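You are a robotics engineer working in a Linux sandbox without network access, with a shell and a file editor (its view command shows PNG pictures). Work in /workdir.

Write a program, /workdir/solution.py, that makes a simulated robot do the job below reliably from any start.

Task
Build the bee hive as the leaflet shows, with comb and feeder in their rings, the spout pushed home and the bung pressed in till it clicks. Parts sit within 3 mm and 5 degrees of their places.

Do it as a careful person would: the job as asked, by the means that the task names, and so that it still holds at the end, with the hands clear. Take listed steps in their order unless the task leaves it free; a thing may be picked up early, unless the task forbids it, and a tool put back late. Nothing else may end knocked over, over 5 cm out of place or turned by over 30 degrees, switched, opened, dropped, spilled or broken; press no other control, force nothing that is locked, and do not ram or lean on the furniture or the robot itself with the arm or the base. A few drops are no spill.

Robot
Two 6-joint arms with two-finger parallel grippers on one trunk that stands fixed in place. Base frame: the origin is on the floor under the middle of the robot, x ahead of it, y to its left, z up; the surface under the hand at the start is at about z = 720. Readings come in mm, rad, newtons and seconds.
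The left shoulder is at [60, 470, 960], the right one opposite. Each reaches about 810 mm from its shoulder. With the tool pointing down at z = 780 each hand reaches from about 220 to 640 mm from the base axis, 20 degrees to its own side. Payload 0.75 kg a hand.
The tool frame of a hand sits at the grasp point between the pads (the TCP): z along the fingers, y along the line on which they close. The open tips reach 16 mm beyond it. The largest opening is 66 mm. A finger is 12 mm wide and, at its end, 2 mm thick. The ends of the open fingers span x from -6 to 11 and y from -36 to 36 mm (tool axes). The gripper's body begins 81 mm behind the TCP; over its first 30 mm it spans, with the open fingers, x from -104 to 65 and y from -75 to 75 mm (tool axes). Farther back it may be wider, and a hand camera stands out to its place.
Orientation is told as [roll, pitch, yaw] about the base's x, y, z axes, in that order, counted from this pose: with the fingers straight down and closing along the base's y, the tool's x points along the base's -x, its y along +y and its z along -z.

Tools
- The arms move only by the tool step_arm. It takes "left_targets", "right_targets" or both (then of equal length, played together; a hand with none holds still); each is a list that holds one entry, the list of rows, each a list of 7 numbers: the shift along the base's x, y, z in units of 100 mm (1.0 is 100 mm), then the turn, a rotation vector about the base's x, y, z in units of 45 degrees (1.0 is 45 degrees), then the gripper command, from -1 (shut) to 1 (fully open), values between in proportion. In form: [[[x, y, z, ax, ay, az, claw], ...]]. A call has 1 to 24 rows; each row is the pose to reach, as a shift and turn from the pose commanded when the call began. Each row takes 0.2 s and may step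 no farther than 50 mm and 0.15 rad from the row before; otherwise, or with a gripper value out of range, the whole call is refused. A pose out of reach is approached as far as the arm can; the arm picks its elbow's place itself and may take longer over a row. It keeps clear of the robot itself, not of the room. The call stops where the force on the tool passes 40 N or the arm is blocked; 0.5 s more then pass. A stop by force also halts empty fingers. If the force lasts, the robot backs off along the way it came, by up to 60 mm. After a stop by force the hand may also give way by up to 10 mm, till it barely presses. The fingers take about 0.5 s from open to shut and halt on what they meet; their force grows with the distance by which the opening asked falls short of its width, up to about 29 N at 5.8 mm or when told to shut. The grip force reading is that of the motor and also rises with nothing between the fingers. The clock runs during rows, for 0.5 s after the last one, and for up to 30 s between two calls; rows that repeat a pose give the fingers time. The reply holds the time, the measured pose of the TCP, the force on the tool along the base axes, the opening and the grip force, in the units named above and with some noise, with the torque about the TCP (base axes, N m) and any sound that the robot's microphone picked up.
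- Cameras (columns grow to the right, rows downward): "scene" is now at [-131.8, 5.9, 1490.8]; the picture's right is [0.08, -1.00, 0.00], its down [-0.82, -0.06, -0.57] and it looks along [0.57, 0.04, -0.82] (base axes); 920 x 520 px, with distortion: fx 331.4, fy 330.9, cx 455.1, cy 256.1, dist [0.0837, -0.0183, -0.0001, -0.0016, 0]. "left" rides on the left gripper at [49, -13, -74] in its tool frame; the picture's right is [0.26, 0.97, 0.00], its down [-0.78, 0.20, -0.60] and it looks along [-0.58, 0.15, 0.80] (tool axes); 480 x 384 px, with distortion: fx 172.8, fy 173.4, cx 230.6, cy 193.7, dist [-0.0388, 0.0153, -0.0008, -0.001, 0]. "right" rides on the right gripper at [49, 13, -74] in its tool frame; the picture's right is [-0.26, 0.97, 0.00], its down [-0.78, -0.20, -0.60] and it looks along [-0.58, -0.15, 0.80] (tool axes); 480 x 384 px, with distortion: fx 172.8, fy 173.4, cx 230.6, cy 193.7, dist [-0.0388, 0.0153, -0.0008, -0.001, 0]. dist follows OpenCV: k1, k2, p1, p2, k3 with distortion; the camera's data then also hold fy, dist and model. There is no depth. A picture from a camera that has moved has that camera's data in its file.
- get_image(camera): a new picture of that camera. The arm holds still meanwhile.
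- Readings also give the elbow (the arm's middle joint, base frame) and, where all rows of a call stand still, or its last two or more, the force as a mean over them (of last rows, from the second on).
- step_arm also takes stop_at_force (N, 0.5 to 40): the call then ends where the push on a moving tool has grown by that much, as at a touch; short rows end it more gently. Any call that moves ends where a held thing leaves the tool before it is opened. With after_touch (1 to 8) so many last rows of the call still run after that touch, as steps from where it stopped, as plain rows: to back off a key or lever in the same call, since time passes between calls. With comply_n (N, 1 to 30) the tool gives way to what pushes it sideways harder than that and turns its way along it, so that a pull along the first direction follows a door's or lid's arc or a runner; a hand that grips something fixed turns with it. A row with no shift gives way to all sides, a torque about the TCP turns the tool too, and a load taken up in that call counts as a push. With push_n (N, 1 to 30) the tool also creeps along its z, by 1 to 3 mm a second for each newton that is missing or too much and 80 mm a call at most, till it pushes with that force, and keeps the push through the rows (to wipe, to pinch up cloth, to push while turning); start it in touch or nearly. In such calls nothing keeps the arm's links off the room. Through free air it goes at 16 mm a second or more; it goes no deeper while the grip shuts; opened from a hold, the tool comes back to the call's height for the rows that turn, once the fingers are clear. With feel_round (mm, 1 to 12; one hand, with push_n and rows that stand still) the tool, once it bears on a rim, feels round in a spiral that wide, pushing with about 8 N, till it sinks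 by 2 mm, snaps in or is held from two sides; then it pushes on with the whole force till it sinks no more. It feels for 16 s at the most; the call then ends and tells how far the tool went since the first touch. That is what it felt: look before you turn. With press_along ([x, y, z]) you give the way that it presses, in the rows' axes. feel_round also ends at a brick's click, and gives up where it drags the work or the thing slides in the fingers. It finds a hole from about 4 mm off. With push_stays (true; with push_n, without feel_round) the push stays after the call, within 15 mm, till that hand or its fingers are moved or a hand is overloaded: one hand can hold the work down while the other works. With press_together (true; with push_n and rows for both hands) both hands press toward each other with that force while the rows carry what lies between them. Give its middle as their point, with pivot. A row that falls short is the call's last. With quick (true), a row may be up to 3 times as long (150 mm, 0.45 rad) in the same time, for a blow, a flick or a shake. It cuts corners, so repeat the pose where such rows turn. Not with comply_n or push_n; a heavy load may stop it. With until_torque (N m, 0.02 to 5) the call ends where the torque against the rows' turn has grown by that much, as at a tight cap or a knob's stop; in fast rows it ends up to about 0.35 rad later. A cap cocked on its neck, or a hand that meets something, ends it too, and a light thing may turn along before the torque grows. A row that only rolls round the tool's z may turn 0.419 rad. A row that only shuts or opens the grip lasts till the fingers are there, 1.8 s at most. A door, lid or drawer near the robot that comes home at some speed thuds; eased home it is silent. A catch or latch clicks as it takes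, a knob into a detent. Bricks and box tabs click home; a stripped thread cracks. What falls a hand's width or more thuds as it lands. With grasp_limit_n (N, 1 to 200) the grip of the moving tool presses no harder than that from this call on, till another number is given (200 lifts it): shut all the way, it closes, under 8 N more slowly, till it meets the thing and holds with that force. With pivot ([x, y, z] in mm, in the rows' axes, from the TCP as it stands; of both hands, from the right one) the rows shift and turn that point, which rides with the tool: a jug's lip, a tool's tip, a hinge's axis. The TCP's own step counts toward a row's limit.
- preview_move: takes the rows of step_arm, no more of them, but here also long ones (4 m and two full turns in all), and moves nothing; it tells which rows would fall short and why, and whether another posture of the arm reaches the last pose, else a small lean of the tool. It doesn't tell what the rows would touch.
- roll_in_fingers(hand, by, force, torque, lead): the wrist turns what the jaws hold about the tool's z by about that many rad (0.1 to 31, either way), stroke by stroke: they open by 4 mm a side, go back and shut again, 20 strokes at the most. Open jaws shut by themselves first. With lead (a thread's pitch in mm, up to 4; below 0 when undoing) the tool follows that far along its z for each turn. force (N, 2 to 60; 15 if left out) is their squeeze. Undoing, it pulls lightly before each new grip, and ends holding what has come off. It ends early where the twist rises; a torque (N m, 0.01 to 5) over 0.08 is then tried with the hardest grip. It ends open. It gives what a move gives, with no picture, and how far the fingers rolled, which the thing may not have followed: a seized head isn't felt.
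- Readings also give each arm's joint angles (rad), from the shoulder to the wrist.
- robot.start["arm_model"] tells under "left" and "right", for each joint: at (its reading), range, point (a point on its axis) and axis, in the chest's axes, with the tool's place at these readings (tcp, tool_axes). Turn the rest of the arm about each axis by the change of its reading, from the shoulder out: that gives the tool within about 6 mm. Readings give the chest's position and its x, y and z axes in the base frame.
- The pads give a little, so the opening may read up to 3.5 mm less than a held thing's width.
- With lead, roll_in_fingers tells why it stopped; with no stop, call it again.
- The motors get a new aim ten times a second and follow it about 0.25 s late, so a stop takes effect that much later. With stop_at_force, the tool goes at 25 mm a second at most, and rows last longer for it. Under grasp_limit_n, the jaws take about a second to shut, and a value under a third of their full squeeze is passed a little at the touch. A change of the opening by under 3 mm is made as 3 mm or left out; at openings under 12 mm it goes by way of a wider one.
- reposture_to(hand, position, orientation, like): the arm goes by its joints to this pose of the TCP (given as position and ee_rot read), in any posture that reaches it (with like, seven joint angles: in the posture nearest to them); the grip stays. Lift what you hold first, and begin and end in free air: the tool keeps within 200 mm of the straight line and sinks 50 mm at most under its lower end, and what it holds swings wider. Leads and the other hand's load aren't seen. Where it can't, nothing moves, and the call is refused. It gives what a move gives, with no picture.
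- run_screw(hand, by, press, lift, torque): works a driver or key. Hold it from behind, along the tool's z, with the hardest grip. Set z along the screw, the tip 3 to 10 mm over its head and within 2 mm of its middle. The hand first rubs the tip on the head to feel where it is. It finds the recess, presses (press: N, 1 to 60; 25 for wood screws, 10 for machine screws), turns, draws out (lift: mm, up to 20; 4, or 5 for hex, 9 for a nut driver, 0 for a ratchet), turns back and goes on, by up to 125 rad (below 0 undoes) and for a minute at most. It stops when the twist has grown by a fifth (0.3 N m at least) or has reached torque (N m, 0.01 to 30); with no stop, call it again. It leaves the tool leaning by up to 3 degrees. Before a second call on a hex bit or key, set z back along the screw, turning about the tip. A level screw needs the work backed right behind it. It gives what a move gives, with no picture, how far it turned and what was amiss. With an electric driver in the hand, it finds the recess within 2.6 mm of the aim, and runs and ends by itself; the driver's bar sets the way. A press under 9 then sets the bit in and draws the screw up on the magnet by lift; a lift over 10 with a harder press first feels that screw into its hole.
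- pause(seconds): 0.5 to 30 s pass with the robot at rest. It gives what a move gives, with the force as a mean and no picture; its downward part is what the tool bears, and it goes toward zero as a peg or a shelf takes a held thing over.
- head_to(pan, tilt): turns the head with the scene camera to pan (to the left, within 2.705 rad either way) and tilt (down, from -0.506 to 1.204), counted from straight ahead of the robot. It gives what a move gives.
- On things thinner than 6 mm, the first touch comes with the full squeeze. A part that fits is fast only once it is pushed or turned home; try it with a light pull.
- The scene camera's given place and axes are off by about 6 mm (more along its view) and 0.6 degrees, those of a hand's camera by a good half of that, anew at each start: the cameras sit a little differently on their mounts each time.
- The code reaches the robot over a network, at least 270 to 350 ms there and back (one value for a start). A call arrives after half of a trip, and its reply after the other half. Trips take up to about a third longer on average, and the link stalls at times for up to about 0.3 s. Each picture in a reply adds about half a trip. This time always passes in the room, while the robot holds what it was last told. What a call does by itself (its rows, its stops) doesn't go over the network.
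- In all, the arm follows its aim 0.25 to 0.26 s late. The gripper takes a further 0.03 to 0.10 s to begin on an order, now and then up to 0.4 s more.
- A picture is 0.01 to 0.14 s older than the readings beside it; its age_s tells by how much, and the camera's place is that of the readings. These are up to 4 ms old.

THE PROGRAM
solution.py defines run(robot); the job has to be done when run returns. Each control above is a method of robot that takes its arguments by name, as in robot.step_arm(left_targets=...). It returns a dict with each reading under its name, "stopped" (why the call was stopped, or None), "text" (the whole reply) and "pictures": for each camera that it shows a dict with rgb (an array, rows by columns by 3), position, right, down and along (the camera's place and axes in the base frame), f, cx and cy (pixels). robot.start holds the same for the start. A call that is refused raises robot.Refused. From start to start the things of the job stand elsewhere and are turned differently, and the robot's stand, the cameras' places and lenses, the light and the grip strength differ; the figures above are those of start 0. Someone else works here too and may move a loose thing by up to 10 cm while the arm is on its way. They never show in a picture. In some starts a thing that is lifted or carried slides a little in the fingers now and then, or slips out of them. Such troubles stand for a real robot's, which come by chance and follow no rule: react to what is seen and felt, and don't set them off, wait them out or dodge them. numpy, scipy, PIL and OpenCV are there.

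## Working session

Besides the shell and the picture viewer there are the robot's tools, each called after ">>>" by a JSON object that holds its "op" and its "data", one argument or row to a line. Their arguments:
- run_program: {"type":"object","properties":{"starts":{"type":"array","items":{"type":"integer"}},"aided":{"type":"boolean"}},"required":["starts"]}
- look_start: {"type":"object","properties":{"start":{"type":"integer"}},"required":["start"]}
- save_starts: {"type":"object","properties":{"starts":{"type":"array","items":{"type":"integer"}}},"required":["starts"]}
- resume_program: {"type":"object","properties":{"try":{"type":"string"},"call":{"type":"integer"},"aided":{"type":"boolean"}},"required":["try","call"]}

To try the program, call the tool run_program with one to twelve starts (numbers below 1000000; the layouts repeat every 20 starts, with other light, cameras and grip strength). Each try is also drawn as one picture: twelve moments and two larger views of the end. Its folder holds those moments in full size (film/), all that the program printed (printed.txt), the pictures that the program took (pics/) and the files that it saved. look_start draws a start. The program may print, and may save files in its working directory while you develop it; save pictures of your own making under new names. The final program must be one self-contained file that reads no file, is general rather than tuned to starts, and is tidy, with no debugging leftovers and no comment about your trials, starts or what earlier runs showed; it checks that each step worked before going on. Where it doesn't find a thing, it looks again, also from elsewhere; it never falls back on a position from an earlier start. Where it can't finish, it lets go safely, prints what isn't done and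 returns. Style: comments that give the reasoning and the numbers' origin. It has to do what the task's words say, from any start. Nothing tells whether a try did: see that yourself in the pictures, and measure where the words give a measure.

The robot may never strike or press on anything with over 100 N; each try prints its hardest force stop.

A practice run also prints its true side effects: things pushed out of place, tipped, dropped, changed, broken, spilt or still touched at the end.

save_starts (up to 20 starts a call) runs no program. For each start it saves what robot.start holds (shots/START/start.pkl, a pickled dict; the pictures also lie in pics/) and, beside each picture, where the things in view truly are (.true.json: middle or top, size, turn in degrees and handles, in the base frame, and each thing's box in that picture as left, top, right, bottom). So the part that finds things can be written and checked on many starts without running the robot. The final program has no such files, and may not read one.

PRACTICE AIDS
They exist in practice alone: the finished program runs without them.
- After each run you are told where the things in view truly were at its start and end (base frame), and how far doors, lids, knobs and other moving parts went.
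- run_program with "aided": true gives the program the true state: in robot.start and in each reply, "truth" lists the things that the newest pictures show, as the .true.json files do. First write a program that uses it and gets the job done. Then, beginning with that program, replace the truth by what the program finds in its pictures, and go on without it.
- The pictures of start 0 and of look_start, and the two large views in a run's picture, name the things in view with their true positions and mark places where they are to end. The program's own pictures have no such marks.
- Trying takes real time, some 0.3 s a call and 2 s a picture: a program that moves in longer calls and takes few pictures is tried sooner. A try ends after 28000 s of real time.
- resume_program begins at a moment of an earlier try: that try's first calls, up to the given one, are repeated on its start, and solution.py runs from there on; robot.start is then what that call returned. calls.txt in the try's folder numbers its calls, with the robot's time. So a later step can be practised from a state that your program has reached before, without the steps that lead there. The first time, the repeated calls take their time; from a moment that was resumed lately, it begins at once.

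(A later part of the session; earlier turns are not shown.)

View /workdir/dev/v.png

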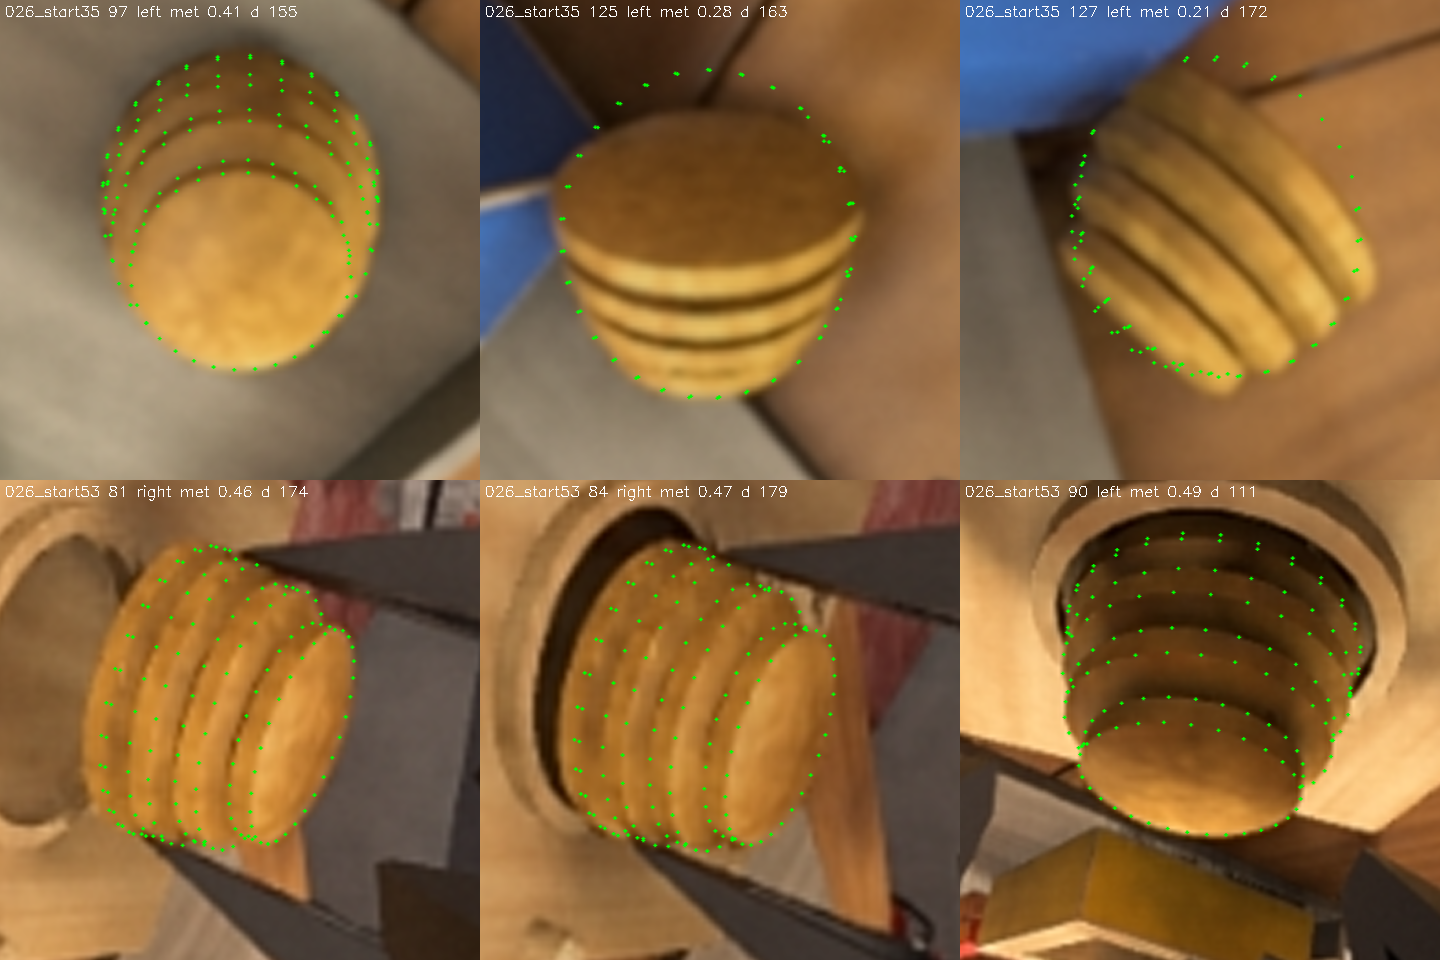

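```bash
cd /workdir/dev; cat > k26.py <<'E'
from k24 import *
def s8(f,val,how,hid,n=8,w=None):
    w=np.ones(len(val)) if w is None else w
    d=f['uv']-f['centre']; k=np.arctan2(d[:,1],d[:,0])/2/np.pi*n//1%n
    return how(np.array([val[k==i]@w[k==i]/w[k==i].sum() if (k==i).sum()>1 else hid for i in range(n)]))
g0=lambda v:np.prod(v)**(1/len(v)); hm=lambda v:1/np.mean(1/(v+.01)); c=lambda f:.1+f['colour']; sh=lambda f:min(1,2*f['share']); sh2=lambda f:f['share']
fe={'now':feats['score'],'gm':lambda f:s8(f,f['ev'],g0,.15)*c(f)*sh(f),'low':lambda f:s8(f,f['ev'],low,.15)*c(f)*sh(f),'hm':lambda f:s8(f,f['ev'],hm,.15)*c(f)*sh(f),
'hm12':lambda f:s8(f,f['ev'],hm,.15,12)*c(f)*sh(f),'hmw':lambda f:s8(f,f['ev'],hm,.15,8,dens(f))*c(f)*sh(f),'hm sh':lambda f:s8(f,f['ev'],hm,.15)*c(f)*sh2(f),
'gm sh m':lambda f:np.sqrt(s8(f,f['ev'],g0,.15)*c(f)*s8(f,f['m'],g0,.15))*sh2(f),'hm sh m':lambda f:np.sqrt(s8(f,f['ev'],hm,.15)*c(f)*s8(f,f['m'],hm,.15))*sh2(f),'hm*met':lambda f:np.sqrt(s8(f,f['ev'],hm,.15)*c(f)*f['m'].mean())*sh2(f)}
for k,g in fe.items():
    s=''
    for names in (['bung'],['spout'],['feeder'],['comb']):
        ch=[g(f) for f in F if f['name'] in names and f['kind']=='chance']; t=[g(f) for f in F if f['name'] in names and f['kind']=='table']
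        s+=' | ch %s tab %s'%(np.percentile(ch,[80,95,100]).round(2),np.percentile(t,[10,50]).round(2))
    print('%-8s'%k,s.replace('0.','.').replace('[','').replace(']',''))
E
python3 k26.py
```

```text
now       | ch .41 .48 .6  tab .49 .55 | ch .27 .3  .35 tab .3  .46 | ch .34 .46 .6  tab .45 .57 | ch .3  .41 .47 tab .32 .43
gm        | ch .29 .38 .43 tab .42 .56 | ch .2  .25 .29 tab .3  .42 | ch .17 .24 .3  tab .43 .57 | ch .22 .35 .49 tab .3  .45
low       | ch .19 .27 .36 tab .33 .48 | ch .14 .17 .2  tab .22 .35 | ch .11 .16 .23 tab .39 .54 | ch .15 .28 .41 tab .23 .37
hm        | ch .23 .35 .42 tab .35 .56 | ch .17 .24 .25 tab .29 .42 | ch .13 .19 .23 tab .39 .58 | ch .2  .34 .47 tab .29 .45
hm12      | ch .21 .32 .4  tab .33 .55 | ch .13 .19 .23 tab .29 .42 | ch .11 .17 .2  tab .39 .56 | ch .16 .35 .39 tab .28 .44
hmw       | ch .24 .39 .42 tab .36 .57 | ch .17 .23 .27 tab .29 .45 | ch .13 .2  .23 tab .39 .58 | ch .19 .38 .43 tab .3  .46
hm sh     | ch .19 .34 .42 tab .35 .56 | ch .15 .19 .25 tab .29 .42 | ch .1  .13 .17 tab .39 .58 | ch .17 .31 .39 tab .28 .45
gm sh m   | ch .24 .32 .42 tab .43 .57 | ch .22 .26 .3  tab .33 .41 | ch .17 .22 .32 tab .52 .61 | ch .2  .31 .38 tab .25 .48
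hm sh m   | ch .2  .29 .4  tab .37 .57 | ch .17 .23 .26 tab .33 .4  | ch .12 .18 .21 tab .53 .61 | ch .18 .3  .33 tab .23 .47
hm*met    | ch .24 .35 .41 tab .4  .58 | ch .24 .27 .31 tab .34 .43 | ch .19 .24 .29 tab .53 .61 | ch .2  .31 .41 tab .26 .46
```

```bash
cd /workdir/dev; cat > t.py <<'E'
from ed import *
span('b_shapes.py','def round_shape','def board_shape','''def round_shape(colour, tiers, extra=(), slant=0, usually_lies=False, **more):
    """A turned part from its tiers (r0, z0, r1, z1).

    It may stand, be upturned, or lie with its x up and its axis dipping by the slant.
    """
    edges = [circle(0, 0, z, r) for r, z in np.unique(np.reshape(tiers, (-1, 2)), axis=0)]
    faces = [ring_spots(max(r0, r1), z0 + (z1 - z0) * s)
             for r0, z0, r1, z1 in tiers for s in (0.3, 0.7)]
    (foot_r, foot, _, _), (_, _, top_r, top) = tiers[0], tiers[-1]
    faces += [ring_spots(0.6 * top_r, top, Z), ring_spots(0.6 * foot_r, foot, -Z)]
    tipped = turn(Y, -90 - slant) @ shift(0, 0, -(foot + top) / 2)
    rests = [np.eye(4), shift(0, 0, -apply(tipped, np.vstack(edges)[:, :3])[:, 2].min()) @ tipped,
             shift(0, 0, foot + top) @ turn(Y, 180)]
    solids = [post(0, 0, (r0 + r1) / 2, z0, z1) for r0, z0, r1, z1 in tiers]
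    solids += [post(0, 0, above[0] - 1, below[3] - 1, above[1] + 1) for below, above in zip(tiers, tiers[1:])
               if above[1] > below[3]]
    return Shape(solids, edges + list(extra), [(colour, np.vstack(faces))],
                 [(0, 0, *tier) for tier in tiers], rests=rests[usually_lies:], **more)


''')
span('b_shapes.py',"    # The comb is four rounded","    'feeder'","""    # The comb is four rounded discs, each 8 high.
    'comb': round_shape('wax', [(r, z + 2, r, z + 6) for r, z in ((25, 0), (24, 8), (22, 16), (18, 24))],
                        slant=18, blur=0.7),
""")
sub('b_shapes.py',"[circle(0, 0, 27.7, 14.9)]),","[circle(0, 0, 27.7, 14.9)], slant=-4),")
span('c_vision.py',"        # A round part's few edges have","        # A few edges would match",'''        # A round part's outline has to be there all round, or any corner would pass for it.
        u, v = (uv - picture.pixels(apply(T, shape.centre))).T
        sectors = [np.arctan2(v, u) // (np.pi / 4) == k for k in range(-4, 4)] if shape.round else [direction >= 0]
        edge = geometric_mean([mean(direction[these], uv[these], np.ones(these.sum())) if these.sum() > 1
                               else np.full(windows.shape[-2:], HIDDEN) for these in sectors], reach)
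''')
sub('c_vision.py',"BORDER = 60 ","HIDDEN = 0.15       # the evidence granted to an edge that is out of sight, about that of wood grain\nBORDER = 60 ")
E
python3 t.py; cat > k27.py <<'E'
"""tunes the comb's profile"""
from lib import *
fits=[f for k in (0,1) for f in pickle.load(open(f'fits_{k}.pkl','rb')) if f[2]=='comb' and f[-1]!='chance']; data=[]; runs={}
for run,n,name,T,wd,kind in fits:
    if run=='026_start35' and n>110: continue
    R=runs[run]=runs.get(run) or Run(run); p=R.pic(n); p.maps=None; w=World(); w.__dict__=pickle.loads(wd); data.append((w.sight(p,name),T,kind))
R=Run('026_start35')
for n in (123,125,127):
    p=R.pic(n); w=R.world([e for e in R.tracks if e['n']==n][0]); w.forget('comb'); f=w.search(p,'comb',[(np.array([473,411.,742]),60)],True); print([(round(float(s),2),T[:3,3].round().tolist(),T[2,2].round(1)) for s,T in f[:4]])
    si=w.sight(p,'comb'); T=inv(w.pose(p.camera+' camera'))@f[0][1]; d=spread(4,6,shift(0,0,16)); T,_,_,met=max((si.fit(U,d) for U in [T]+si.hunt(T,d,8)),key=lambda f:f[3]); print(met,si.match(T,0)[0]); data.append((si,T,'lying'))
def shape(x): return round_shape('wax',[(x[i],8*i+x[4],x[i],8*i+8-x[5]) for i in range(4)])
def ev(sh):
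    out=collections.defaultdict(list)
    for si,T,k in data:
        si.shape=sh; U,_,_,met=si.fit(T,spread(3,3,shift(*sh.centre)),(2,1.5,1.2)); out[k].append(met)
    return {k:round(float(np.mean(v)),3) for k,v in out.items()}
print('old',ev(round_shape('wax',[(25, 5, 25, 6), (24, 10, 24, 14), (22, 18, 22, 22), (18, 26, 18, 30)])))
x=np.array([25,24,22,18,2,2.]); f=lambda x:sum(ev(shape(x)).values()); best=f(x); print(ev(shape(x)))
for step in (.6,.4,.25):
    for i in range(1,6):
        for s in (1,-1):
            while True:
                y=x.copy(); y[i]+=s*step; v=f(y)
                if v<=best: break
                x,best=y,v
    print(x,ev(shape(x)),flush=True)
E
time python3 k27.py
```

```text
[(0.36, [467.0, 426.0, 752.0], np.float64(-0.3)), (0.35, [467.0, 426.0, 752.0], np.float64(-0.3)), (0.19, [475.0, 415.0, 724.0], np.float64(1.0)), (0.19, [476.0, 413.0, 724.0], np.float64(1.0))]
0.4338065738561903 0.34270722
[(0.37, [466.0, 430.0, 752.0], np.float64(-0.3)), (0.37, [466.0, 430.0, 752.0], np.float64(-0.3)), (0.24, [468.0, 417.0, 724.0], np.float64(1.0)), (0.24, [467.0, 416.0, 724.0], np.float64(1.0))]
0.5069542874125399 0.41043258
[(0.35, [466.0, 422.0, 752.0], np.float64(-0.3)), (0.34, [465.0, 422.0, 752.0], np.float64(-0.3)), (0.19, [473.0, 417.0, 724.0], np.float64(1.0)), (0.18, [473.0, 417.0, 724.0], np.float64(1.0))]
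0.4510791618385772 0.3853151
old {'table': 0.444, 'held': 0.396, 'own': 0.366, 'built': 0.347, 'lying': 0.365}
{'table': 0.468, 'held': 0.416, 'own': 0.389, 'built': 0.349, 'lying': 0.413}
[25. 24. 22. 18.  2.  2.] {'table': 0.468, 'held': 0.416, 'own': 0.389, 'built': 0.349, 'lying': 0.413}
[25. 24. 22. 18.  2.  2.] {'table': 0.468, 'held': 0.416, 'own': 0.389, 'built': 0.349, 'lying': 0.413}
[25. 24. 22. 18.  2.  2.] {'table': 0.468, 'held': 0.416, 'own': 0.389, 'built': 0.349, 'lying': 0.413}
real	0m15.286s
user	0m14.544s
sys	0m0.832s
```

```bash
cd /workdir; ls; wc -l src/*; cat src/a_geom.py src/b_shapes.py
```

```text
dev
pics
runs
shots
solution.py
src
src_022
src_024
src_025
src_026
start0
   171 src/a_geom.py
   254 src/b_shapes.py
   196 src/c_vision.py
    91 src/d_arm.py
   341 src/e_world.py
   347 src/f_rig.py
   939 src/g_job.py
  2339 total
"""Builds the bee hive of the leaflet with two soft arms and three cameras.

The arms' readings are off by millimetres and degrees, while the pegs and holes
leave about a millimetre. So the program keeps one running estimate (a Kalman
filter) of the arms' errors, the cameras' mounts and every part's pose, and
feeds it by fitting the parts' known edges to the pictures. One hand carries a
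part while the other hand's camera watches the joint from the side.

Lengths are in mm. A pose is a 4 x 4 matrix, a twist is (shift, rotation vector).
"""
import collections
import contextlib
import copy
import functools
import itertools

import cv2
import numpy as np
from numpy.lib.stride_tricks import sliding_window_view

DEG = np.pi / 180
X, Y, Z = np.eye(3)
TABLE_Z = 720.0
SIDES = ('left', 'right')


class Setback(Exception):
    """A step went wrong in a way that another attempt may mend."""


class NoWay(Setback):
    """An arm has no clear way. It has not moved."""


# ---------------------------------------------------------------- geometry

def first(items):
    return items[0]


def norm(v):
    return np.sqrt(np.einsum('...i,...i', v, v, dtype=float))


def unit(v):
    return v / (norm(v)[..., None] + 1e-12)


def rot(vector):
    return cv2.Rodrigues(np.asarray(vector, float))[0]


def rotvec(R):
    return cv2.Rodrigues(np.ascontiguousarray(R))[0].ravel()


def pose(R=np.eye(3), p=0):
    T = np.eye(4)
    T[:3, :3], T[:3, 3] = R, p
    return T


def shift(x, y, z):
    return pose(p=(x, y, z))


def turn(axis, degrees):
    return pose(rot(axis * degrees * DEG))


def inv(T):
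    return pose(T[:3, :3].T, -T[:3, :3].T @ T[:3, 3])


def apply(T, points):
    return points @ T[:3, :3].T + T[:3, 3]


def nudge(x):
    return pose(rot(x[3:]), x[:3])


def twist(T):
    return np.r_[T[:3, 3], rotvec(T[:3, :3])]


def adjoint(T):
    """Carries a twist from the frame T into the frame that T is given in."""
    A = np.zeros((6, 6))
    A[:3, :3] = A[3:, 3:] = T[:3, :3]
    A[:3, 3:] = np.cross(T[:3, 3], T[:3, :3].T).T
    return A


def between(A, B, share):
    return A @ nudge(twist(inv(A) @ B) * share)


def aligning(a, b):
    """The least rotation that turns the direction a into b."""
    axis = np.cross(a, b)
    return rot(unit(axis) * np.arctan2(norm(axis), a @ b))


def heading(v):
    return np.arctan2(v[1], v[0]) / DEG


def wrap(degrees):
    return (degrees + 180) % 360 - 180


def lying(T):
    return abs(T[2, 2]) < 0.7


def spread(mm, degrees, frame=np.eye(4)):
    """Covariance of a twist from its standard deviations along and about a frame's axes."""
    root = adjoint(frame) * np.r_[np.ones(3) * mm, np.ones(3) * degrees * DEG]
    return root @ root.T


def box(x0, x1, y0, y1, z0, z1):
    return [(x0 + x1) / 2, (y0 + y1) / 2, (z0 + z1) / 2,
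            abs(x1 - x0) / 2, abs(y1 - y0) / 2, abs(z1 - z0) / 2, 0]


def post(x, y, r, z0, z1):
    return [x, y, (z0 + z1) / 2, r, r, (z1 - z0) / 2, 1]


class Solids:
    """Boxes and cylinders, given as pairs of a pose and a list of box() or post()."""

    def __init__(self, groups):
        rows = np.array([row for _, group in groups for row in group], float)
        poses = np.array([T for T, group in groups for _ in group])
        self.axes, self.half, self.round = poses[:, :3, :3], rows[:, 3:6], rows[:, 6:] > 0
        self.centre = poses[:, :3, 3] + np.einsum('mij,mj->mi', self.axes, rows[:, :3])
        self.size = norm(self.half)

    def distance(self, points, far=70.0):
        """Distance of each point from the nearest solid, below 0 inside, far at most."""
        middle = points.mean(0)
        near = norm(self.centre - middle) < self.size + norm(points - middle).max() + far
        local = np.abs((points - self.centre[near, None]) @ self.axes[near])
        radial = np.hypot(local[..., 0], local[..., 1])
        local[..., 0] = np.where(self.round[near], radial, local[..., 0])
        local[..., 1] *= ~self.round[near]
        out = local - self.half[near, None]
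        return (norm(np.maximum(out, 0)) + np.minimum(out.max(2), 0)).min(0, initial=far)

    def hide(self, points, eye):
        """Which of the points are hidden from the eye."""
        middle = points.sum(0) / max(len(points), 1)
        way = eye - middle
        foot = middle + np.clip((self.centre - middle) @ way / (way @ way), 0, 1)[:, None] * way
        near = norm(self.centre - foot) < self.size + norm(points - middle).max(initial=0)
        start = (points - self.centre[near, None]) @ self.axes[near]
        ray = (eye - points) @ self.axes[near] + 1e-9
        half = self.half[near, None] - 0.4      # so that a solid doesn't hide its own edges
        t1, t2 = (-half - start) / ray, (half - start) / ray
        (x, y, _), (u, v, _) = start.T, ray.T
        a, b = u * u + v * v, x * u + y * v
        root = np.sqrt(np.maximum(b * b - a * (x * x + y * y - half.T[0] ** 2), 0))
        root[:, ~self.round[near, 0]] = np.inf
        enter = functools.reduce(np.maximum, np.minimum(t1, t2).T, (-b - root) / a)
        leave = functools.reduce(np.minimum, np.maximum(t1, t2).T, (-b + root) / a)
        return ((leave > enter) & (leave > 0) & (leave < 1)).any(1)


# ---------------------------------------------------------------- the kit
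# Sizes are those of the kit, measured from close-up pictures. A part's origin
# is the middle of its underside; x runs from peg to peg and -y is the front.

HALF, INNER = 62.5, 44.5            # a frame's outer and inner half width
PEG_X, PEG_R, PEG_H = 53.5, 4.0, 11.0
FLOOR_H, LID_H, BOARD_H = 26.0, 16.0, 8.0
HOLE_Z = 22.4                       # the entrance, over the blue frame's underside
SPOUT_SHANK, SPOUT_LENGTH = 16.0, 44.0
BUNG_SHANK, BUNG_H = 12.0, 28.0


def line(a, b, facing=(0, 0, 0), step=5.0):
    """Rows of (point, tangent, the side from which alone the edge shows)."""
    a, b = np.array(a, float), np.array(b, float)
    n = max(2, round(norm(b - a) / step))
    share = np.linspace(0, 1, n + 2)[1:-1, None]
    return np.c_[a + share * (b - a), np.tile(np.r_[unit(b - a), facing], (n, 1))]


def circle(x, y, z, r, facing=(0, 0, 0)):
    a = np.linspace(0, 2 * np.pi, int(np.clip(3 * r, 10, 30)), endpoint=False)
    return np.c_[x + r * np.cos(a), y + r * np.sin(a), z + 0 * a,
                 -np.sin(a), np.cos(a), 0 * a, np.tile(facing, (len(a), 1))]


def ring_edges(inner, outer, z0, z1):
    """A low ring: its foot shows outside on the near side, inside on the far side."""
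    rows = [circle(0, 0, z1, inner), circle(0, 0, z1, outer)]
    for r, sign in ((inner, -1), (outer, 1)):
        rows.append(circle(0, 0, z0, r))
        rows[-1][:, 6:] = sign * unit(rows[-1][:, :3] * (1, 1, 0)) - 0.3 * Z
    return rows


def moved(T, rows):
    """Moves rows of a point followed by directions."""
    turned = rows[:, 3:].reshape(len(rows), -1, 3) @ T[:3, :3].T
    return np.c_[apply(T, rows[:, :3]), turned.reshape(len(rows), -1)]


def box_edges(solid, step=7.0):
    centre, half = np.array(solid[:3]), np.array(solid[3:6])
    corners = [np.array(c) for c in itertools.product((-1, 1), repeat=3)]
    return np.vstack([line(centre + a * half, centre + b * half, step=step)
                      for a, b in itertools.combinations(corners, 2) if (a != b).sum() == 1])


def grid(xs, ys, zs):
    return np.array(list(itertools.product(xs, ys, zs)), float)


def spots(points, facing):
    """Rows of (point, normal) at which a surface's colour is looked up."""
    return np.c_[points, np.broadcast_to(facing, points.shape)]


def ring_spots(r, z, facing=None):
    a = np.arange(12) * np.pi / 6
    out = np.c_[np.cos(a), np.sin(a), 0 * a]
    return spots(r * out + z * Z, out if facing is None else facing)


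class Shape:
    """What a part fills and what it looks like.

    cones are (x, y, r0, z0, r1, z1): their outlines depend on the viewpoint.
    colours are pairs of a colour's name and spots() of that colour.
    yaws are the turns that a search has to try, twins the further turns after
    which the part looks nearly the same, rests its poses over its footprint (the
    usual one first), levels the heights at which other parts can lie on it, and
    blur the mm by which its edges may differ from these.
    """

    def __init__(self, solids, edges, colours, cones=(), yaws=(0,), twins=(),
                 rests=(np.eye(4),), levels=(), blur=0.25):
        self.solids, self.edges, self.cones = solids, np.vstack(edges), cones
        self.yaws, self.twins, self.rests, self.levels, self.blur = yaws, twins, rests, levels, blur
        self.spots = np.vstack([points for _, points in colours])
        self.spot_colours = np.concatenate(
            [[list(COLOURS).index(name)] * len(points) for name, points in colours])
        self.body = Solids([(np.eye(4), solids)])
        self.skin = np.vstack([self.edges[::2, :3], self.spots[:, :3]])
        low, high = self.edges[:, :3].min(0), self.edges[:, :3].max(0)
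        self.centre, self.half = (low + high) / 2, (high - low) / 2
        self.radius = self.half.max()
        self.round = all(solid[6] for solid in solids)

    def outline(self, eye):
        """Rows of (point, tangent) of the edges that show from the eye."""
        edges = self.edges
        rows = [edges[((eye - edges[:, :3]) * edges[:, 6:]).sum(1) >= 0, :6]]
        for x, y, r0, z0, r1, z1 in self.cones:
            slope = (r1 - r0) / (z1 - z0)
            cos = (r0 + slope * (eye[2] - z0)) / (np.hypot(eye[0] - x, eye[1] - y) + 1e-9)
            if abs(cos) < 1:
                rise = np.linspace(0, z1 - z0, round((z1 - z0) / 3) + 2)[1:-1, None]
                for a in np.arctan2(eye[1] - y, eye[0] - x) + np.arccos(cos) * np.array([-1, 1]):
                    out = np.array([np.cos(a), np.sin(a), 0])
                    along = Z + slope * out
                    rows.append(np.c_[(x, y, z0) + r0 * out + rise * along,
                                      np.tile(unit(along), (len(rise), 1))])
        rows = np.vstack(rows)
        return rows[~self.body.hide(rows[:, :3], eye)]


def pegs(z):
    """Solids, edges and cones of the two pegs, whose tops are chamfered."""
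    xs, neck = (-PEG_X, PEG_X), z + PEG_H - 1.4
    return ([post(x, 0, PEG_R, z, neck) for x in xs] + [post(x, 0, 2.6, neck, z + PEG_H) for x in xs],
            [circle(x, 0, height, PEG_R) for x in xs for height in (z, neck)],
            [(x, 0, PEG_R, z, PEG_R, neck) for x in xs])


def frame_shape(paint, h, inside=()):
    solids, edges, cones = pegs(h)
    solids += [box(s * INNER, s * HALF, -HALF, HALF, 0, h) for s in (-1, 1)]
    solids += [box(-HALF, HALF, s * INNER, s * HALF, 0, h) for s in (-1, 1)]
    edges += list(inside)
    colours = []
    # The paint stops 1.5 mm short of the wood's edges and stands 0.3 mm proud.
    # Where a painted face shows, the paint's rim is the clearer edge, except at
    # a corner that stands against the background.
    x, y, z0, z1 = HALF - 1.2, -HALF - 0.3, 1.4, h - 1.7
    for angle in (0, 90, 180, 270):
        side = [line((-x, y, z1), (x, y, z1), -Y),
                line((-HALF, -HALF, h), (HALF, -HALF, h), Y),
                line((-INNER, -INNER, h), (INNER, -INNER, h))]
        for s in (-1, 1):
            side += [line((s * x, y, z0), (s * x, y, z1), s * X),
                     line((s * HALF, -HALF, 0), (s * HALF, -HALF, h), -s * X),
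                     line((s * 9, y, z0), (s * x, y, z0), -Y)]
        if paint == 'blue' and angle == 0:
            # The entrance lies in a bare patch, 21 wide and 32.4 high.
            side += [line((s * 10.6, y, z0), (s * 10.6, y, 32.4), -Y, 4) for s in (-1, 1)]
            side += [line((-10.6, y, 32.4), (10.6, y, 32.4), -Y, 4),
                     moved(shift(0, -HALF, HOLE_Z) @ turn(X, 90), circle(0, 0, 0, 7.4, Z))]
        T = turn(Z, angle)
        edges.append(moved(T, np.vstack(side)))
        face = grid((-50, -35, -20, 20, 35, 50), [y], (0.3 * h, 0.7 * h))
        colours += [(paint, moved(T, spots(face, -Y))),
                    ('wood', moved(T, spots(grid((-30, 30), [-PEG_X], [h]), Z)))]
    if paint == 'blue':
        return Shape(solids, edges, colours, cones, range(0, 90, 9), (90, 180, 270), levels=[h + 5])
    solids.append(box(-INNER, INNER, -INNER, INNER, 0, 5))
    return Shape(solids, edges, colours, cones, range(0, 90, 9), (90,), levels=[5, h + 5])


def floor_shape():
    """The origin is under the ring; the landing board adds 30 mm in front."""
    solids, edges, cones = pegs(FLOOR_H)
    plate = box(-HALF, HALF, -HALF - 30, HALF, 14, FLOOR_H)
    solids += [plate, box(-HALF + 6, HALF - 6, -HALF - 25, HALF - 5, 0, 14)]
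    edges += [box_edges(plate, 5)] + ring_edges(27, 31, FLOOR_H, FLOOR_H + 5)
    top = grid((-52, -38, 38, 52), (-65, -40, -15, 20, 50), [FLOOR_H])
    return Shape(solids, edges, [('wood', spots(top, Z))], cones, range(0, 180, 9), (180,),
                 levels=[FLOOR_H + 2])


def lid_shape():
    solids = [box(-HALF, HALF, -HALF, HALF, 0, LID_H)]
    solids += [box(-HALF, HALF, s * 41, s * 57.5, LID_H, 31.5) for s in (-1, 1)]
    edges = [box_edges(solid) for solid in solids]
    edges += [circle(0, 0, LID_H, 9.45)] + [circle(x, 0, LID_H, 4.5) for x in (-PEG_X, PEG_X)]
    xs = (-50, -30, 30, 50)
    colours = [('red', spots(grid(xs + (-10, 10), (-49, 49), [31.5]), Z)),
               ('pink', spots(grid(xs, (-18, 18), [LID_H]), Z))]
    return Shape(solids, edges, colours, yaws=range(0, 180, 9), levels=[LID_H])


def round_shape(colour, tiers, extra=(), slant=0, usually_lies=False, **more):
    """A turned part from its tiers (r0, z0, r1, z1).

    It may stand, be upturned, or lie with its x up and its axis dipping by the slant.
    """
    edges = [circle(0, 0, z, r) for r, z in np.unique(np.reshape(tiers, (-1, 2)), axis=0)]
    faces = [ring_spots(max(r0, r1), z0 + (z1 - z0) * s)
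             for r0, z0, r1, z1 in tiers for s in (0.3, 0.7)]
    (foot_r, foot, _, _), (_, _, top_r, top) = tiers[0], tiers[-1]
    faces += [ring_spots(0.6 * top_r, top, Z), ring_spots(0.6 * foot_r, foot, -Z)]
    tipped = turn(Y, -90 - slant) @ shift(0, 0, -(foot + top) / 2)
    rests = [np.eye(4), shift(0, 0, -apply(tipped, np.vstack(edges)[:, :3])[:, 2].min()) @ tipped,
             shift(0, 0, foot + top) @ turn(Y, 180)]
    solids = [post(0, 0, (r0 + r1) / 2, z0, z1) for r0, z0, r1, z1 in tiers]
    solids += [post(0, 0, above[0] - 1, below[3] - 1, above[1] + 1) for below, above in zip(tiers, tiers[1:])
               if above[1] > below[3]]
    return Shape(solids, edges + list(extra), [(colour, np.vstack(faces))],
                 [(0, 0, *tier) for tier in tiers], rests=rests[usually_lies:], **more)


def board_shape():
    """A parts board. Its rim, along +y, is on the far side from the robot."""
    solids = [box(-150, 150, -155, 155, 0, BOARD_H), box(-150, 150, 147, 155, 0, 30)]
    top = grid((-138, -70, 0, 70, 138), (-143, -70, 0, 60, 115), [BOARD_H])
    return Shape(solids, [box_edges(solid, 16) for solid in solids],
                 [('grey', spots(top, Z))], yaws=range(-105, -74, 5))


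def fingertips_shape():
    """The open fingers' outlines in the tool's frame, as the hands' cameras see them."""
    edges, dark = [], []
    for s in (-1, 1):
        a, b = np.array([8.65, s * 33.1, 16.05]), np.array([-1.5, s * 32.9, 15.7])
        edges += [line(a, b, step=1.3), line(a, a + (7.65, s * 14.45, -36), step=3),
                  line(b, b + (-6.25, s * 1.5, -20), step=2.5)]
        dark += [(3.5 + x * (3 + 0.2 * k), s * 33, 14 - k) for x in (-1, 1) for k in (0, 6, 12)]
    return Shape([box(0, 1, 0, 1, -200, -199)], edges, [('black', spots(np.array(dark), -Z))])


# A tint is (log green/red, log blue/red, log brightness). Each picture is shifted
# till the table has this one, which takes out the light and the camera's cast.
TABLE_TINT = np.array([-0.44, -0.99, 4.61])
# Mean and scatter of each material's hue (degrees), saturation and brightness.
COLOURS = {
    'grey': ((-114.5, 0.5, 4.75), (5, 0.1, 0.35)),
    'wood': ((-111, 0.78, 5.1), (2.5, 0.1, 0.2)),
    'blue': ((68, 0.7, 4.05), (14, 0.25, 0.4)),
    'green': ((-28, 0.43, 3.8), (24, 0.13, 0.35)),
    'yellow': ((-103.8, 1.77, 4.1), (2, 0.25, 0.3)),
    'red': ((-128.8, 1.87, 4.53), (2.5, 0.3, 0.3)),
    'pink': ((-119.3, 1.21, 4.78), (1.5, 0.13, 0.2)),
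    'wax': ((-109.7, 1.18, 4.5), (1.5, 0.2, 0.4)),
    'orange': ((-111, 2.1, 3.9), (2.5, 0.35, 0.4)),
    'cork': ((-113.2, 0.92, 4.65), (1.8, 0.14, 0.45)),
    'straw': ((-106.7, 0.85, 4.7), (1.8, 0.14, 0.45)),
    'black': ((0, 0.2, 3.3), (1000, 0.25, 0.6)),
}

HONEY_FRAME = frame_shape('yellow', 40, ring_edges(16.5, 20, 5, 9) + [
    line((-INNER, y, 5), (INNER, y, 5)) for y in (-34.5, 34.5)])
SHAPES = {
    'lid': lid_shape(),
    'blue frame': frame_shape('blue', 60),
    'green frame': frame_shape('green', 45, [circle(0, 0, 5, 30)]),
    'first yellow frame': HONEY_FRAME,
    'second yellow frame': HONEY_FRAME,
    'floor': floor_shape(),
    'first board': board_shape(),
    'second board': board_shape(),
    # The comb is four rounded discs, each 8 high.
    'comb': round_shape('wax', [(r, z + 2, r, z + 6) for r, z in ((25, 0), (24, 8), (22, 16), (18, 24))],
                        slant=18, blur=0.7),
    'feeder': round_shape('orange', [(15, 0, 17, 27.7)], [circle(0, 0, 27.7, 14.9)], slant=-4),
    # The spout's z runs from its nose to its mouth, and it rests on its side.
    'spout': round_shape('straw', [(6.85, 0, 6.85, SPOUT_SHANK),
                                   (11, SPOUT_SHANK, 11, SPOUT_LENGTH)],
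                         [circle(0, 0, SPOUT_LENGTH, 5.7)], usually_lies=True),
    'bung': round_shape('cork', [(7.6, 0, 9, 1.2), (9, 1.2, 9, BUNG_SHANK), (13.9, BUNG_SHANK, 13.9, BUNG_H - 0.5)]),
}
IN_CHOCKS = SHAPES['spout'].rests[0]
FINGERTIPS = fingertips_shape()
BOARDS = ('first board', 'second board')
```

```bash
cd /workdir; cat src/c_vision.py src/d_arm.py
```

```text
# ---------------------------------------------------------------- pictures

DIRECTIONS = 12     # edge directions are told apart in steps of 15 degrees
HIDDEN = 0.15       # the evidence granted to an edge that is out of sight, about that of wood grain
BORDER = 60         # px of empty margin round the evidence maps


def geometric_mean(maps, reach):
    return np.prod(maps, 0) ** (1 / len(maps)) if maps else np.zeros((2 * reach + 1,) * 2)


class Picture:
    """A camera's picture and the evidence of edges and colours in it."""

    def __init__(self, camera, data):
        self.camera = camera
        self.rgb = np.asarray(data['rgb'], np.float32)
        self.size = np.array(self.rgb.shape[1::-1])
        self.K = np.array([[data['f'], 0, data['cx']], [0, data['fy'], data['cy']], [0, 0, 1]])
        self.dist = np.array(data['dist'], float)
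        u, _, v = np.linalg.svd(np.array([data['right'], data['down'], data['along']]).T)
        self.told = pose(u @ v, data['position'])
        self.maps = None

    def pixels(self, points):
        """Projects points of the camera's frame; those behind it land far outside."""
        xy = points[..., :2] / np.maximum(points[..., 2:], 1e-3)
        x, y = xy[..., 0], xy[..., 1]
        r2 = np.minimum(x * x + y * y, 3)
        k1, k2, p1, p2 = self.dist[:4]
        gain = 1 + k1 * r2 + k2 * r2 * r2
        bent = np.stack([x * gain + 2 * p1 * x * y + p2 * (r2 + 2 * x * x),
                         y * gain + 2 * p2 * x * y + p1 * (r2 + 2 * y * y)], -1)
        return bent * self.K.diagonal()[:2] + self.K[:2, 2]

    def ray(self, uv):
        xy = cv2.undistortPoints(np.reshape(uv, (1, 1, 2)).astype(float), self.K, self.dist)
        return unit(np.r_[xy.ravel(), 1])

    def within(self, uv):
        return ((uv > 3) & (uv < self.size - 4)).all(-1)

    def sample(self, uv):
        uv = uv.astype(np.float32)
        return cv2.remap(self.rgb, uv[..., 0], uv[..., 1], cv2.INTER_CUBIC,
                         borderMode=cv2.BORDER_REPLICATE)

    def shades(self):
        """Hue, saturation and brightness of each pixel, balanced on the table."""
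        log = np.log(cv2.GaussianBlur(self.rgb, (0, 0), 0.6) + 10)
        tints = np.dstack([log[..., 1] - log[..., 0], log[..., 2] - log[..., 0], log.mean(2)])
        table = grid(range(300, 720, 10), range(-600, 600, 10), [TABLE_Z])
        uv = self.pixels(apply(inv(self.told), table))
        u, v = uv[self.within(uv)].astype(int).T
        offsets, cast = tints[v, u] - TABLE_TINT, np.zeros(3)
        for _ in range(8):      # mean shift to the commonest tint near the table's
            weight = np.exp(-0.5 * (((offsets - cast) / (0.07, 0.15, 0.3)) ** 2).sum(1))
            cast = weight @ offsets / (weight.sum() + 5)
        a, b, brightness = np.moveaxis(tints - np.float32(cast), 2, 0)
        return np.degrees(np.arctan2(b, a)), np.hypot(a, b), brightness

    def prepare(self):
        """One map of 0 to 1 for each edge direction, then one for each colour."""
        log = cv2.GaussianBlur(np.log(self.rgb + 12), (0, 0), 0.9)
        gx, gy = cv2.Sobel(log, -1, 1, 0) / 8, cv2.Sobel(log, -1, 0, 1) / 8
        xx, xy, yy = (gx * gx).sum(2), (gx * gy).sum(2), (gy * gy).sum(2)
        maps = []
        for a in np.arange(DIRECTIONS) * np.pi / DIRECTIONS:
            c, s = float(np.cos(a)), float(np.sin(a))
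            across = np.maximum(xx * c * c + 2 * xy * c * s + yy * s * s, 0)
            edge = np.maximum(np.sqrt(across) - 1.5 * np.sqrt(np.abs(xx + yy - across)), 0)
            maps.append(cv2.GaussianBlur(edge / (edge + 0.05), (0, 0), 0.9))
        shades = self.shades()
        for mean, scatter in COLOURS.values():
            off = sum(((shade - m) / s) ** 2 for shade, m, s in zip(shades, mean, scatter))
            maps.append(1 / (1 + (off / 6) ** 2))
        self.maps = np.pad(np.array(maps), ((0, 0), (BORDER, BORDER), (BORDER, BORDER)))

    def edge_offsets(self, uv, normal, reach):
        """How far along each normal the likeliest edge lies, and its weight."""
        steps = np.arange(-reach - 1, reach + 1.01, 0.5)
        across = uv[:, None] + steps[:, None] * normal[:, None]
        along = (normal[:, ::-1] * (1, -1))[:, None]
        profile = sum(self.sample(across + k * along) for k in (-1, 0, 1)) / 3
        slope, steps = norm(profile[:, 2:] - profile[:, :-2]), steps[2:-2]
        before, middle, after = slope[:, :-2], slope[:, 1:-1], slope[:, 2:]
        peaks = (middle >= before) & (middle > after) & (middle > 3)    # 3: the grain
        merit = peaks * np.sqrt(middle) * np.exp(-(steps / reach) ** 2)
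        best = np.arange(len(uv)), merit.argmax(1)
        a, b, c = before[best], middle[best], after[best]
        offset = steps[best[1]] + 0.25 * (a - c) / np.minimum(a - 2 * b + c, -1e-6)
        return np.where(peaks[best], offset, 0), peaks[best] * b / (b + 8)


class Sight:
    """One shape in one picture. Poses are the part's, in the camera's frame."""

    def __init__(self, picture, shape, blockers):
        self.picture, self.shape, self.blockers = picture, shape, blockers

    def shows(self, T, points):
        seen = apply(T, points)
        return self.picture.within(self.picture.pixels(seen)) & ~self.blockers.hide(seen, 0 * Z)

    def edges(self, T):
        """The edges in view, and their share of those that the part turns to us."""
        rows = self.shape.outline(inv(T)[:3, 3])
        shown = self.shows(T, rows[:, :3])
        return rows[shown], shown.mean() if len(rows) else 0

    def project(self, T, rows):
        uv = self.picture.pixels(apply(T, rows[:, :3]))
        along = unit(self.picture.pixels(apply(T, rows[:, :3] + 0.2 * rows[:, 3:])) - uv)
        return uv, along[:, ::-1] * (-1, 1)

    def evidence(self, T, reach):
        """Mean edge and colour evidence for all shifts of up to reach px."""
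        shape, picture = self.shape, self.picture
        windows = sliding_window_view(picture.maps, (2 * reach + 1,) * 2, (1, 2))

        def mean(channel, uv, weight):
            u, v = (np.round(uv).astype(int) + BORDER - reach).T
            return np.tensordot(np.float32(weight / weight.sum()), windows[channel, v, u], 1)

        rows, share = self.edges(T)
        uv, normal = self.project(T, rows)
        direction = np.round(np.arctan2(normal[:, 1], normal[:, 0]) / np.pi * DIRECTIONS)
        direction = direction.astype(int) % DIRECTIONS
        # A round part's outline has to be there all round, or any corner would pass for it.
        u, v = (uv - picture.pixels(apply(T, shape.centre))).T
        sectors = [np.arctan2(v, u) // (np.pi / 4) == k for k in range(-4, 4)] if shape.round else [direction >= 0]
        edge = geometric_mean([mean(direction[these], uv[these], np.ones(these.sum())) if these.sum() > 1
                               else np.full(windows.shape[-2:], HIDDEN) for these in sectors], reach)
        # A few edges would match anything, so over half hidden counts against a pose.
        edge *= min(1, 2 * share)
        eye, points = inv(T)[:3, 3], shape.spots[:, :3]
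        facing = (unit(eye - points) * shape.spots[:, 3:]).sum(1) - 0.15
        shown = (facing > 0) & self.shows(T, points) & ~shape.body.hide(points, eye)
        # Likewise each colour that should show has to be there.
        groups = [(index, shown & (shape.spot_colours == index)) for index in np.unique(shape.spot_colours)]
        return edge, geometric_mean([mean(DIRECTIONS + index, picture.pixels(apply(T, points[these])), facing[these])
                                     for index, these in groups if facing[these].sum() > 1], reach)

    def match(self, T, reach):
        """The best shift of the pose across the picture, as (score, pose)."""
        edge, colour = self.evidence(T, reach)
        score = edge * (0.1 + colour)
        v, u = np.unravel_index(score.argmax(), score.shape)
        centre = apply(T, self.shape.centre)
        there = self.picture.ray(self.picture.pixels(centre) + (u - reach, v - reach))
        return score[v, u], pose(aligning(centre, there)) @ T

    def support(self, T):
        """Edges that are found speak for a pose, edges that are missing against it."""
        return (self.evidence(T, 1)[0].max() - 0.25) * len(self.edges(T)[0])

    def hunt(self, T, doubt, reach):
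        """The likeliest few poses within the doubt: random tries, ever closer round the best."""
        root, rng = np.linalg.cholesky(doubt), np.random.default_rng(0)
        centre, best = self.shape.centre, [T]
        for scale, reach in ((1, reach), (0.8, min(reach, 10)), (0.5, 5), (0.3, 3))[:2 + 2 * (reach > 8)]:
            tries = list(best)
            for seed in itertools.islice(itertools.cycle(best), 28):
                U = seed @ nudge(scale * root @ rng.standard_normal(6))
                tries.append(pose(aligning(apply(U, centre), apply(seed, centre))) @ U)
            best = [U for _, U in sorted((self.match(U, reach) for U in tries), key=first)[-4:]]
        return best

    def fit(self, T, doubt, reaches=(4, 3, 2, 1.5, 1.5)):
        """Fits the edges, starting at T; doubt is the covariance that ties the fit to T.

        Gives the pose, the information that the edges alone hold about a twist
        of it (matrix and vector), and the share of the edges that were met.
        """
        start, tie = T, np.linalg.inv(doubt)
        for reach in reaches:
            rows, _ = self.edges(T)
            if len(rows) < 12:
                return T, np.zeros((6, 6)), np.zeros(6), 0
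            points = rows[:, :3]
            uv, normal = self.project(T, rows)
            offset, strength = self.picture.edge_offsets(uv, normal, reach)
            slope = np.stack([((self.picture.pixels(apply(T, points + 0.1 * e)) - uv) * normal).sum(1)
                              for e in np.eye(3)], 1) / 0.1
            J = np.c_[slope, np.cross(points, slope)]
            J[:, 5] *= not self.shape.round
            back, x = twist(inv(T) @ start), np.zeros(6)
            for _ in range(4):
                # Neighbouring points err alike: all count as 30 points of 0.3 px.
                met = strength / (1 + ((offset - J @ x) / (0.35 * reach)) ** 2) ** 2
                weighted = J.T * met * min(1, 30 / len(rows)) / 0.3 ** 2
                x = np.linalg.solve(weighted @ J + tie, weighted @ offset + tie @ back)
            T = T @ nudge(x)
        return T, weighted @ J, weighted @ (offset - J @ x), met.mean()


# ---------------------------------------------------------------- the arms
# Link lengths and joint ranges are those of robot.start['arm_model'].

SHOULDER = {'left': np.array([60.0, 470, 960]), 'right': np.array([60.0, -470, 960])}
MIRROR = {'left': -1, 'right': 1}       # the left arm counts joints 1, 4 and 6 the other way
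UPPER_ARM, FOREARM, WRIST_TO_TCP = np.array([60.0, 0, 300]), 300.0, 199.8
JOINT_RANGE = np.array([[-3.05, -1.81, 0.03, -3.05, -1.83, -3.05],
                        [3.05, 1.22, 3.10, 3.05, 2.19, 3.05]])
DOWN = turn(Y, 180)                     # the tool's pose at roll = pitch = yaw = 0
# A finger's half width and thickness along the tool's z; its middle is at x = 3.
FINGER = np.array([[-75, 23, 26], [-45, 30, 26], [-20, 17, 19], [0, 10, 8.5], [16, 5.2, 2]])
FULL_OPENING = 66.0
PAD = shift(3, 0, 8)                    # midway between the spots with which the fingers hold
GRIPPER = [box(-22, 26, -75, 75, -103, -72),        # the fingers' rail
           box(26, 60, -36, 36, -100, -73),         # the camera
           box(-104, -22, -40, 40, -150, -100),     # the housing
           box(-40, 45, -45, 45, -200, -100)]       # motor and wrist


def links(side, q):
    """Points on the six joints' axes, these axes, and the tool's pose."""
    sign = MIRROR[side]
    A = rot(Z * sign * q[0])
    B = A @ rot(Y * q[1])
    C = B @ rot(Y * q[2])
    D = C @ rot(Z * sign * q[3])
    R = D @ rot(Y * q[4]) @ rot(Z * sign * q[5])
    shoulder = SHOULDER[side]
    elbow = shoulder + B @ UPPER_ARM
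    wrist = elbow + C[:, 2] * FOREARM
    return (np.array([shoulder, shoulder, elbow, wrist, wrist, wrist]),
            np.array([sign * Z, A[:, 1], A[:, 1], sign * C[:, 2], D[:, 1], sign * R[:, 2]]),
            pose(R, wrist + R[:, 2] * WRIST_TO_TCP))


def forward(side, q):
    return links(side, q)[2]


def jacobian(side, q, point=0 * Z):
    """The twist about a point, in base axes, that each joint gives the tool."""
    points, axes, _ = links(side, q)
    return np.c_[np.cross(axes, point - points), axes].T


def inverse(side, T):
    """Joint angles with the elbow up and the wrist bent forward, or None."""
    wrist = T[:3, 3] - T[:3, 2] * WRIST_TO_TCP - SHOULDER[side]
    a, b, c = norm(UPPER_ARM), FOREARM, norm(wrist)
    if not 50 < c < a + b:
        return None
    azimuth = np.arctan2(wrist[1], wrist[0])
    zenith = np.arccos(wrist[2] / c)
    upper = zenith - np.arccos((a * a + c * c - b * b) / (2 * a * c))
    upper -= np.arctan2(UPPER_ARM[0], UPPER_ARM[2])
    fore = zenith + np.arccos((b * b + c * c - a * a) / (2 * b * c))
    M = (rot(Z * azimuth) @ rot(Y * fore)).T @ T[:3, :3]
    sign = MIRROR[side]
    return np.array([sign * azimuth, upper, fore - upper, sign * np.arctan2(M[1, 2], M[0, 2]),
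                     np.arccos(np.clip(M[2, 2], -1, 1)), sign * np.arctan2(M[2, 1], -M[2, 0])])


def finger_size(z):
    return np.interp(z, FINGER[:, 0], FINGER[:, 1]), np.interp(z, FINGER[:, 0], FINGER[:, 2])


def arm_solids(side, q, opening):
    """The arm as groups for Solids; the links are cylinders of 45 mm radius."""
    points, _, tool = links(side, q)
    hand = list(GRIPPER)
    cuts = (16, 10, 4, -2, -8, -14, -22, -32, -45, -75)
    for z1, z0 in zip(cuts, cuts[1:]):
        width, thickness = finger_size((z0 + z1) / 2)
        recess = 8 * (z1 < -20)     # the fingers' roots leave the camera's view free
        hand += [box(PAD[0, 3] - width, PAD[0, 3] + width,
                     s * (opening / 2 + recess), s * (opening / 2 + thickness), z0 - 1, z1) for s in (-1, 1)]
    return [(tool, hand)] + [(pose(aligning(Z, b - a), a), [post(0, 0, 45, -30, norm(b - a) + 30)])
                             for a, b in (points[1:3], points[2:4])]


def hand_points(opening):
    """Points on the hand's skin in the tool's frame, and the extra room each needs."""
    fingers = []
    for z in (16, 10, 3, -5, -14, -24, -34, -45, -58, -70):
        width, thickness = finger_size(z)
        fingers += [(PAD[0, 3] + x * width, s * (opening / 2 + y * thickness), z) for s in (-1, 1)
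                    for x, y in ((-1, 0), (0, 0), (1, 0), (-0.6, 1), (0.6, 1))]
    body = np.vstack([box_edges(solid, 16)[:, :3] for solid in GRIPPER])
    return np.vstack([fingers, body]), np.r_[np.zeros(len(fingers)), np.full(len(body), 5.0)]
```

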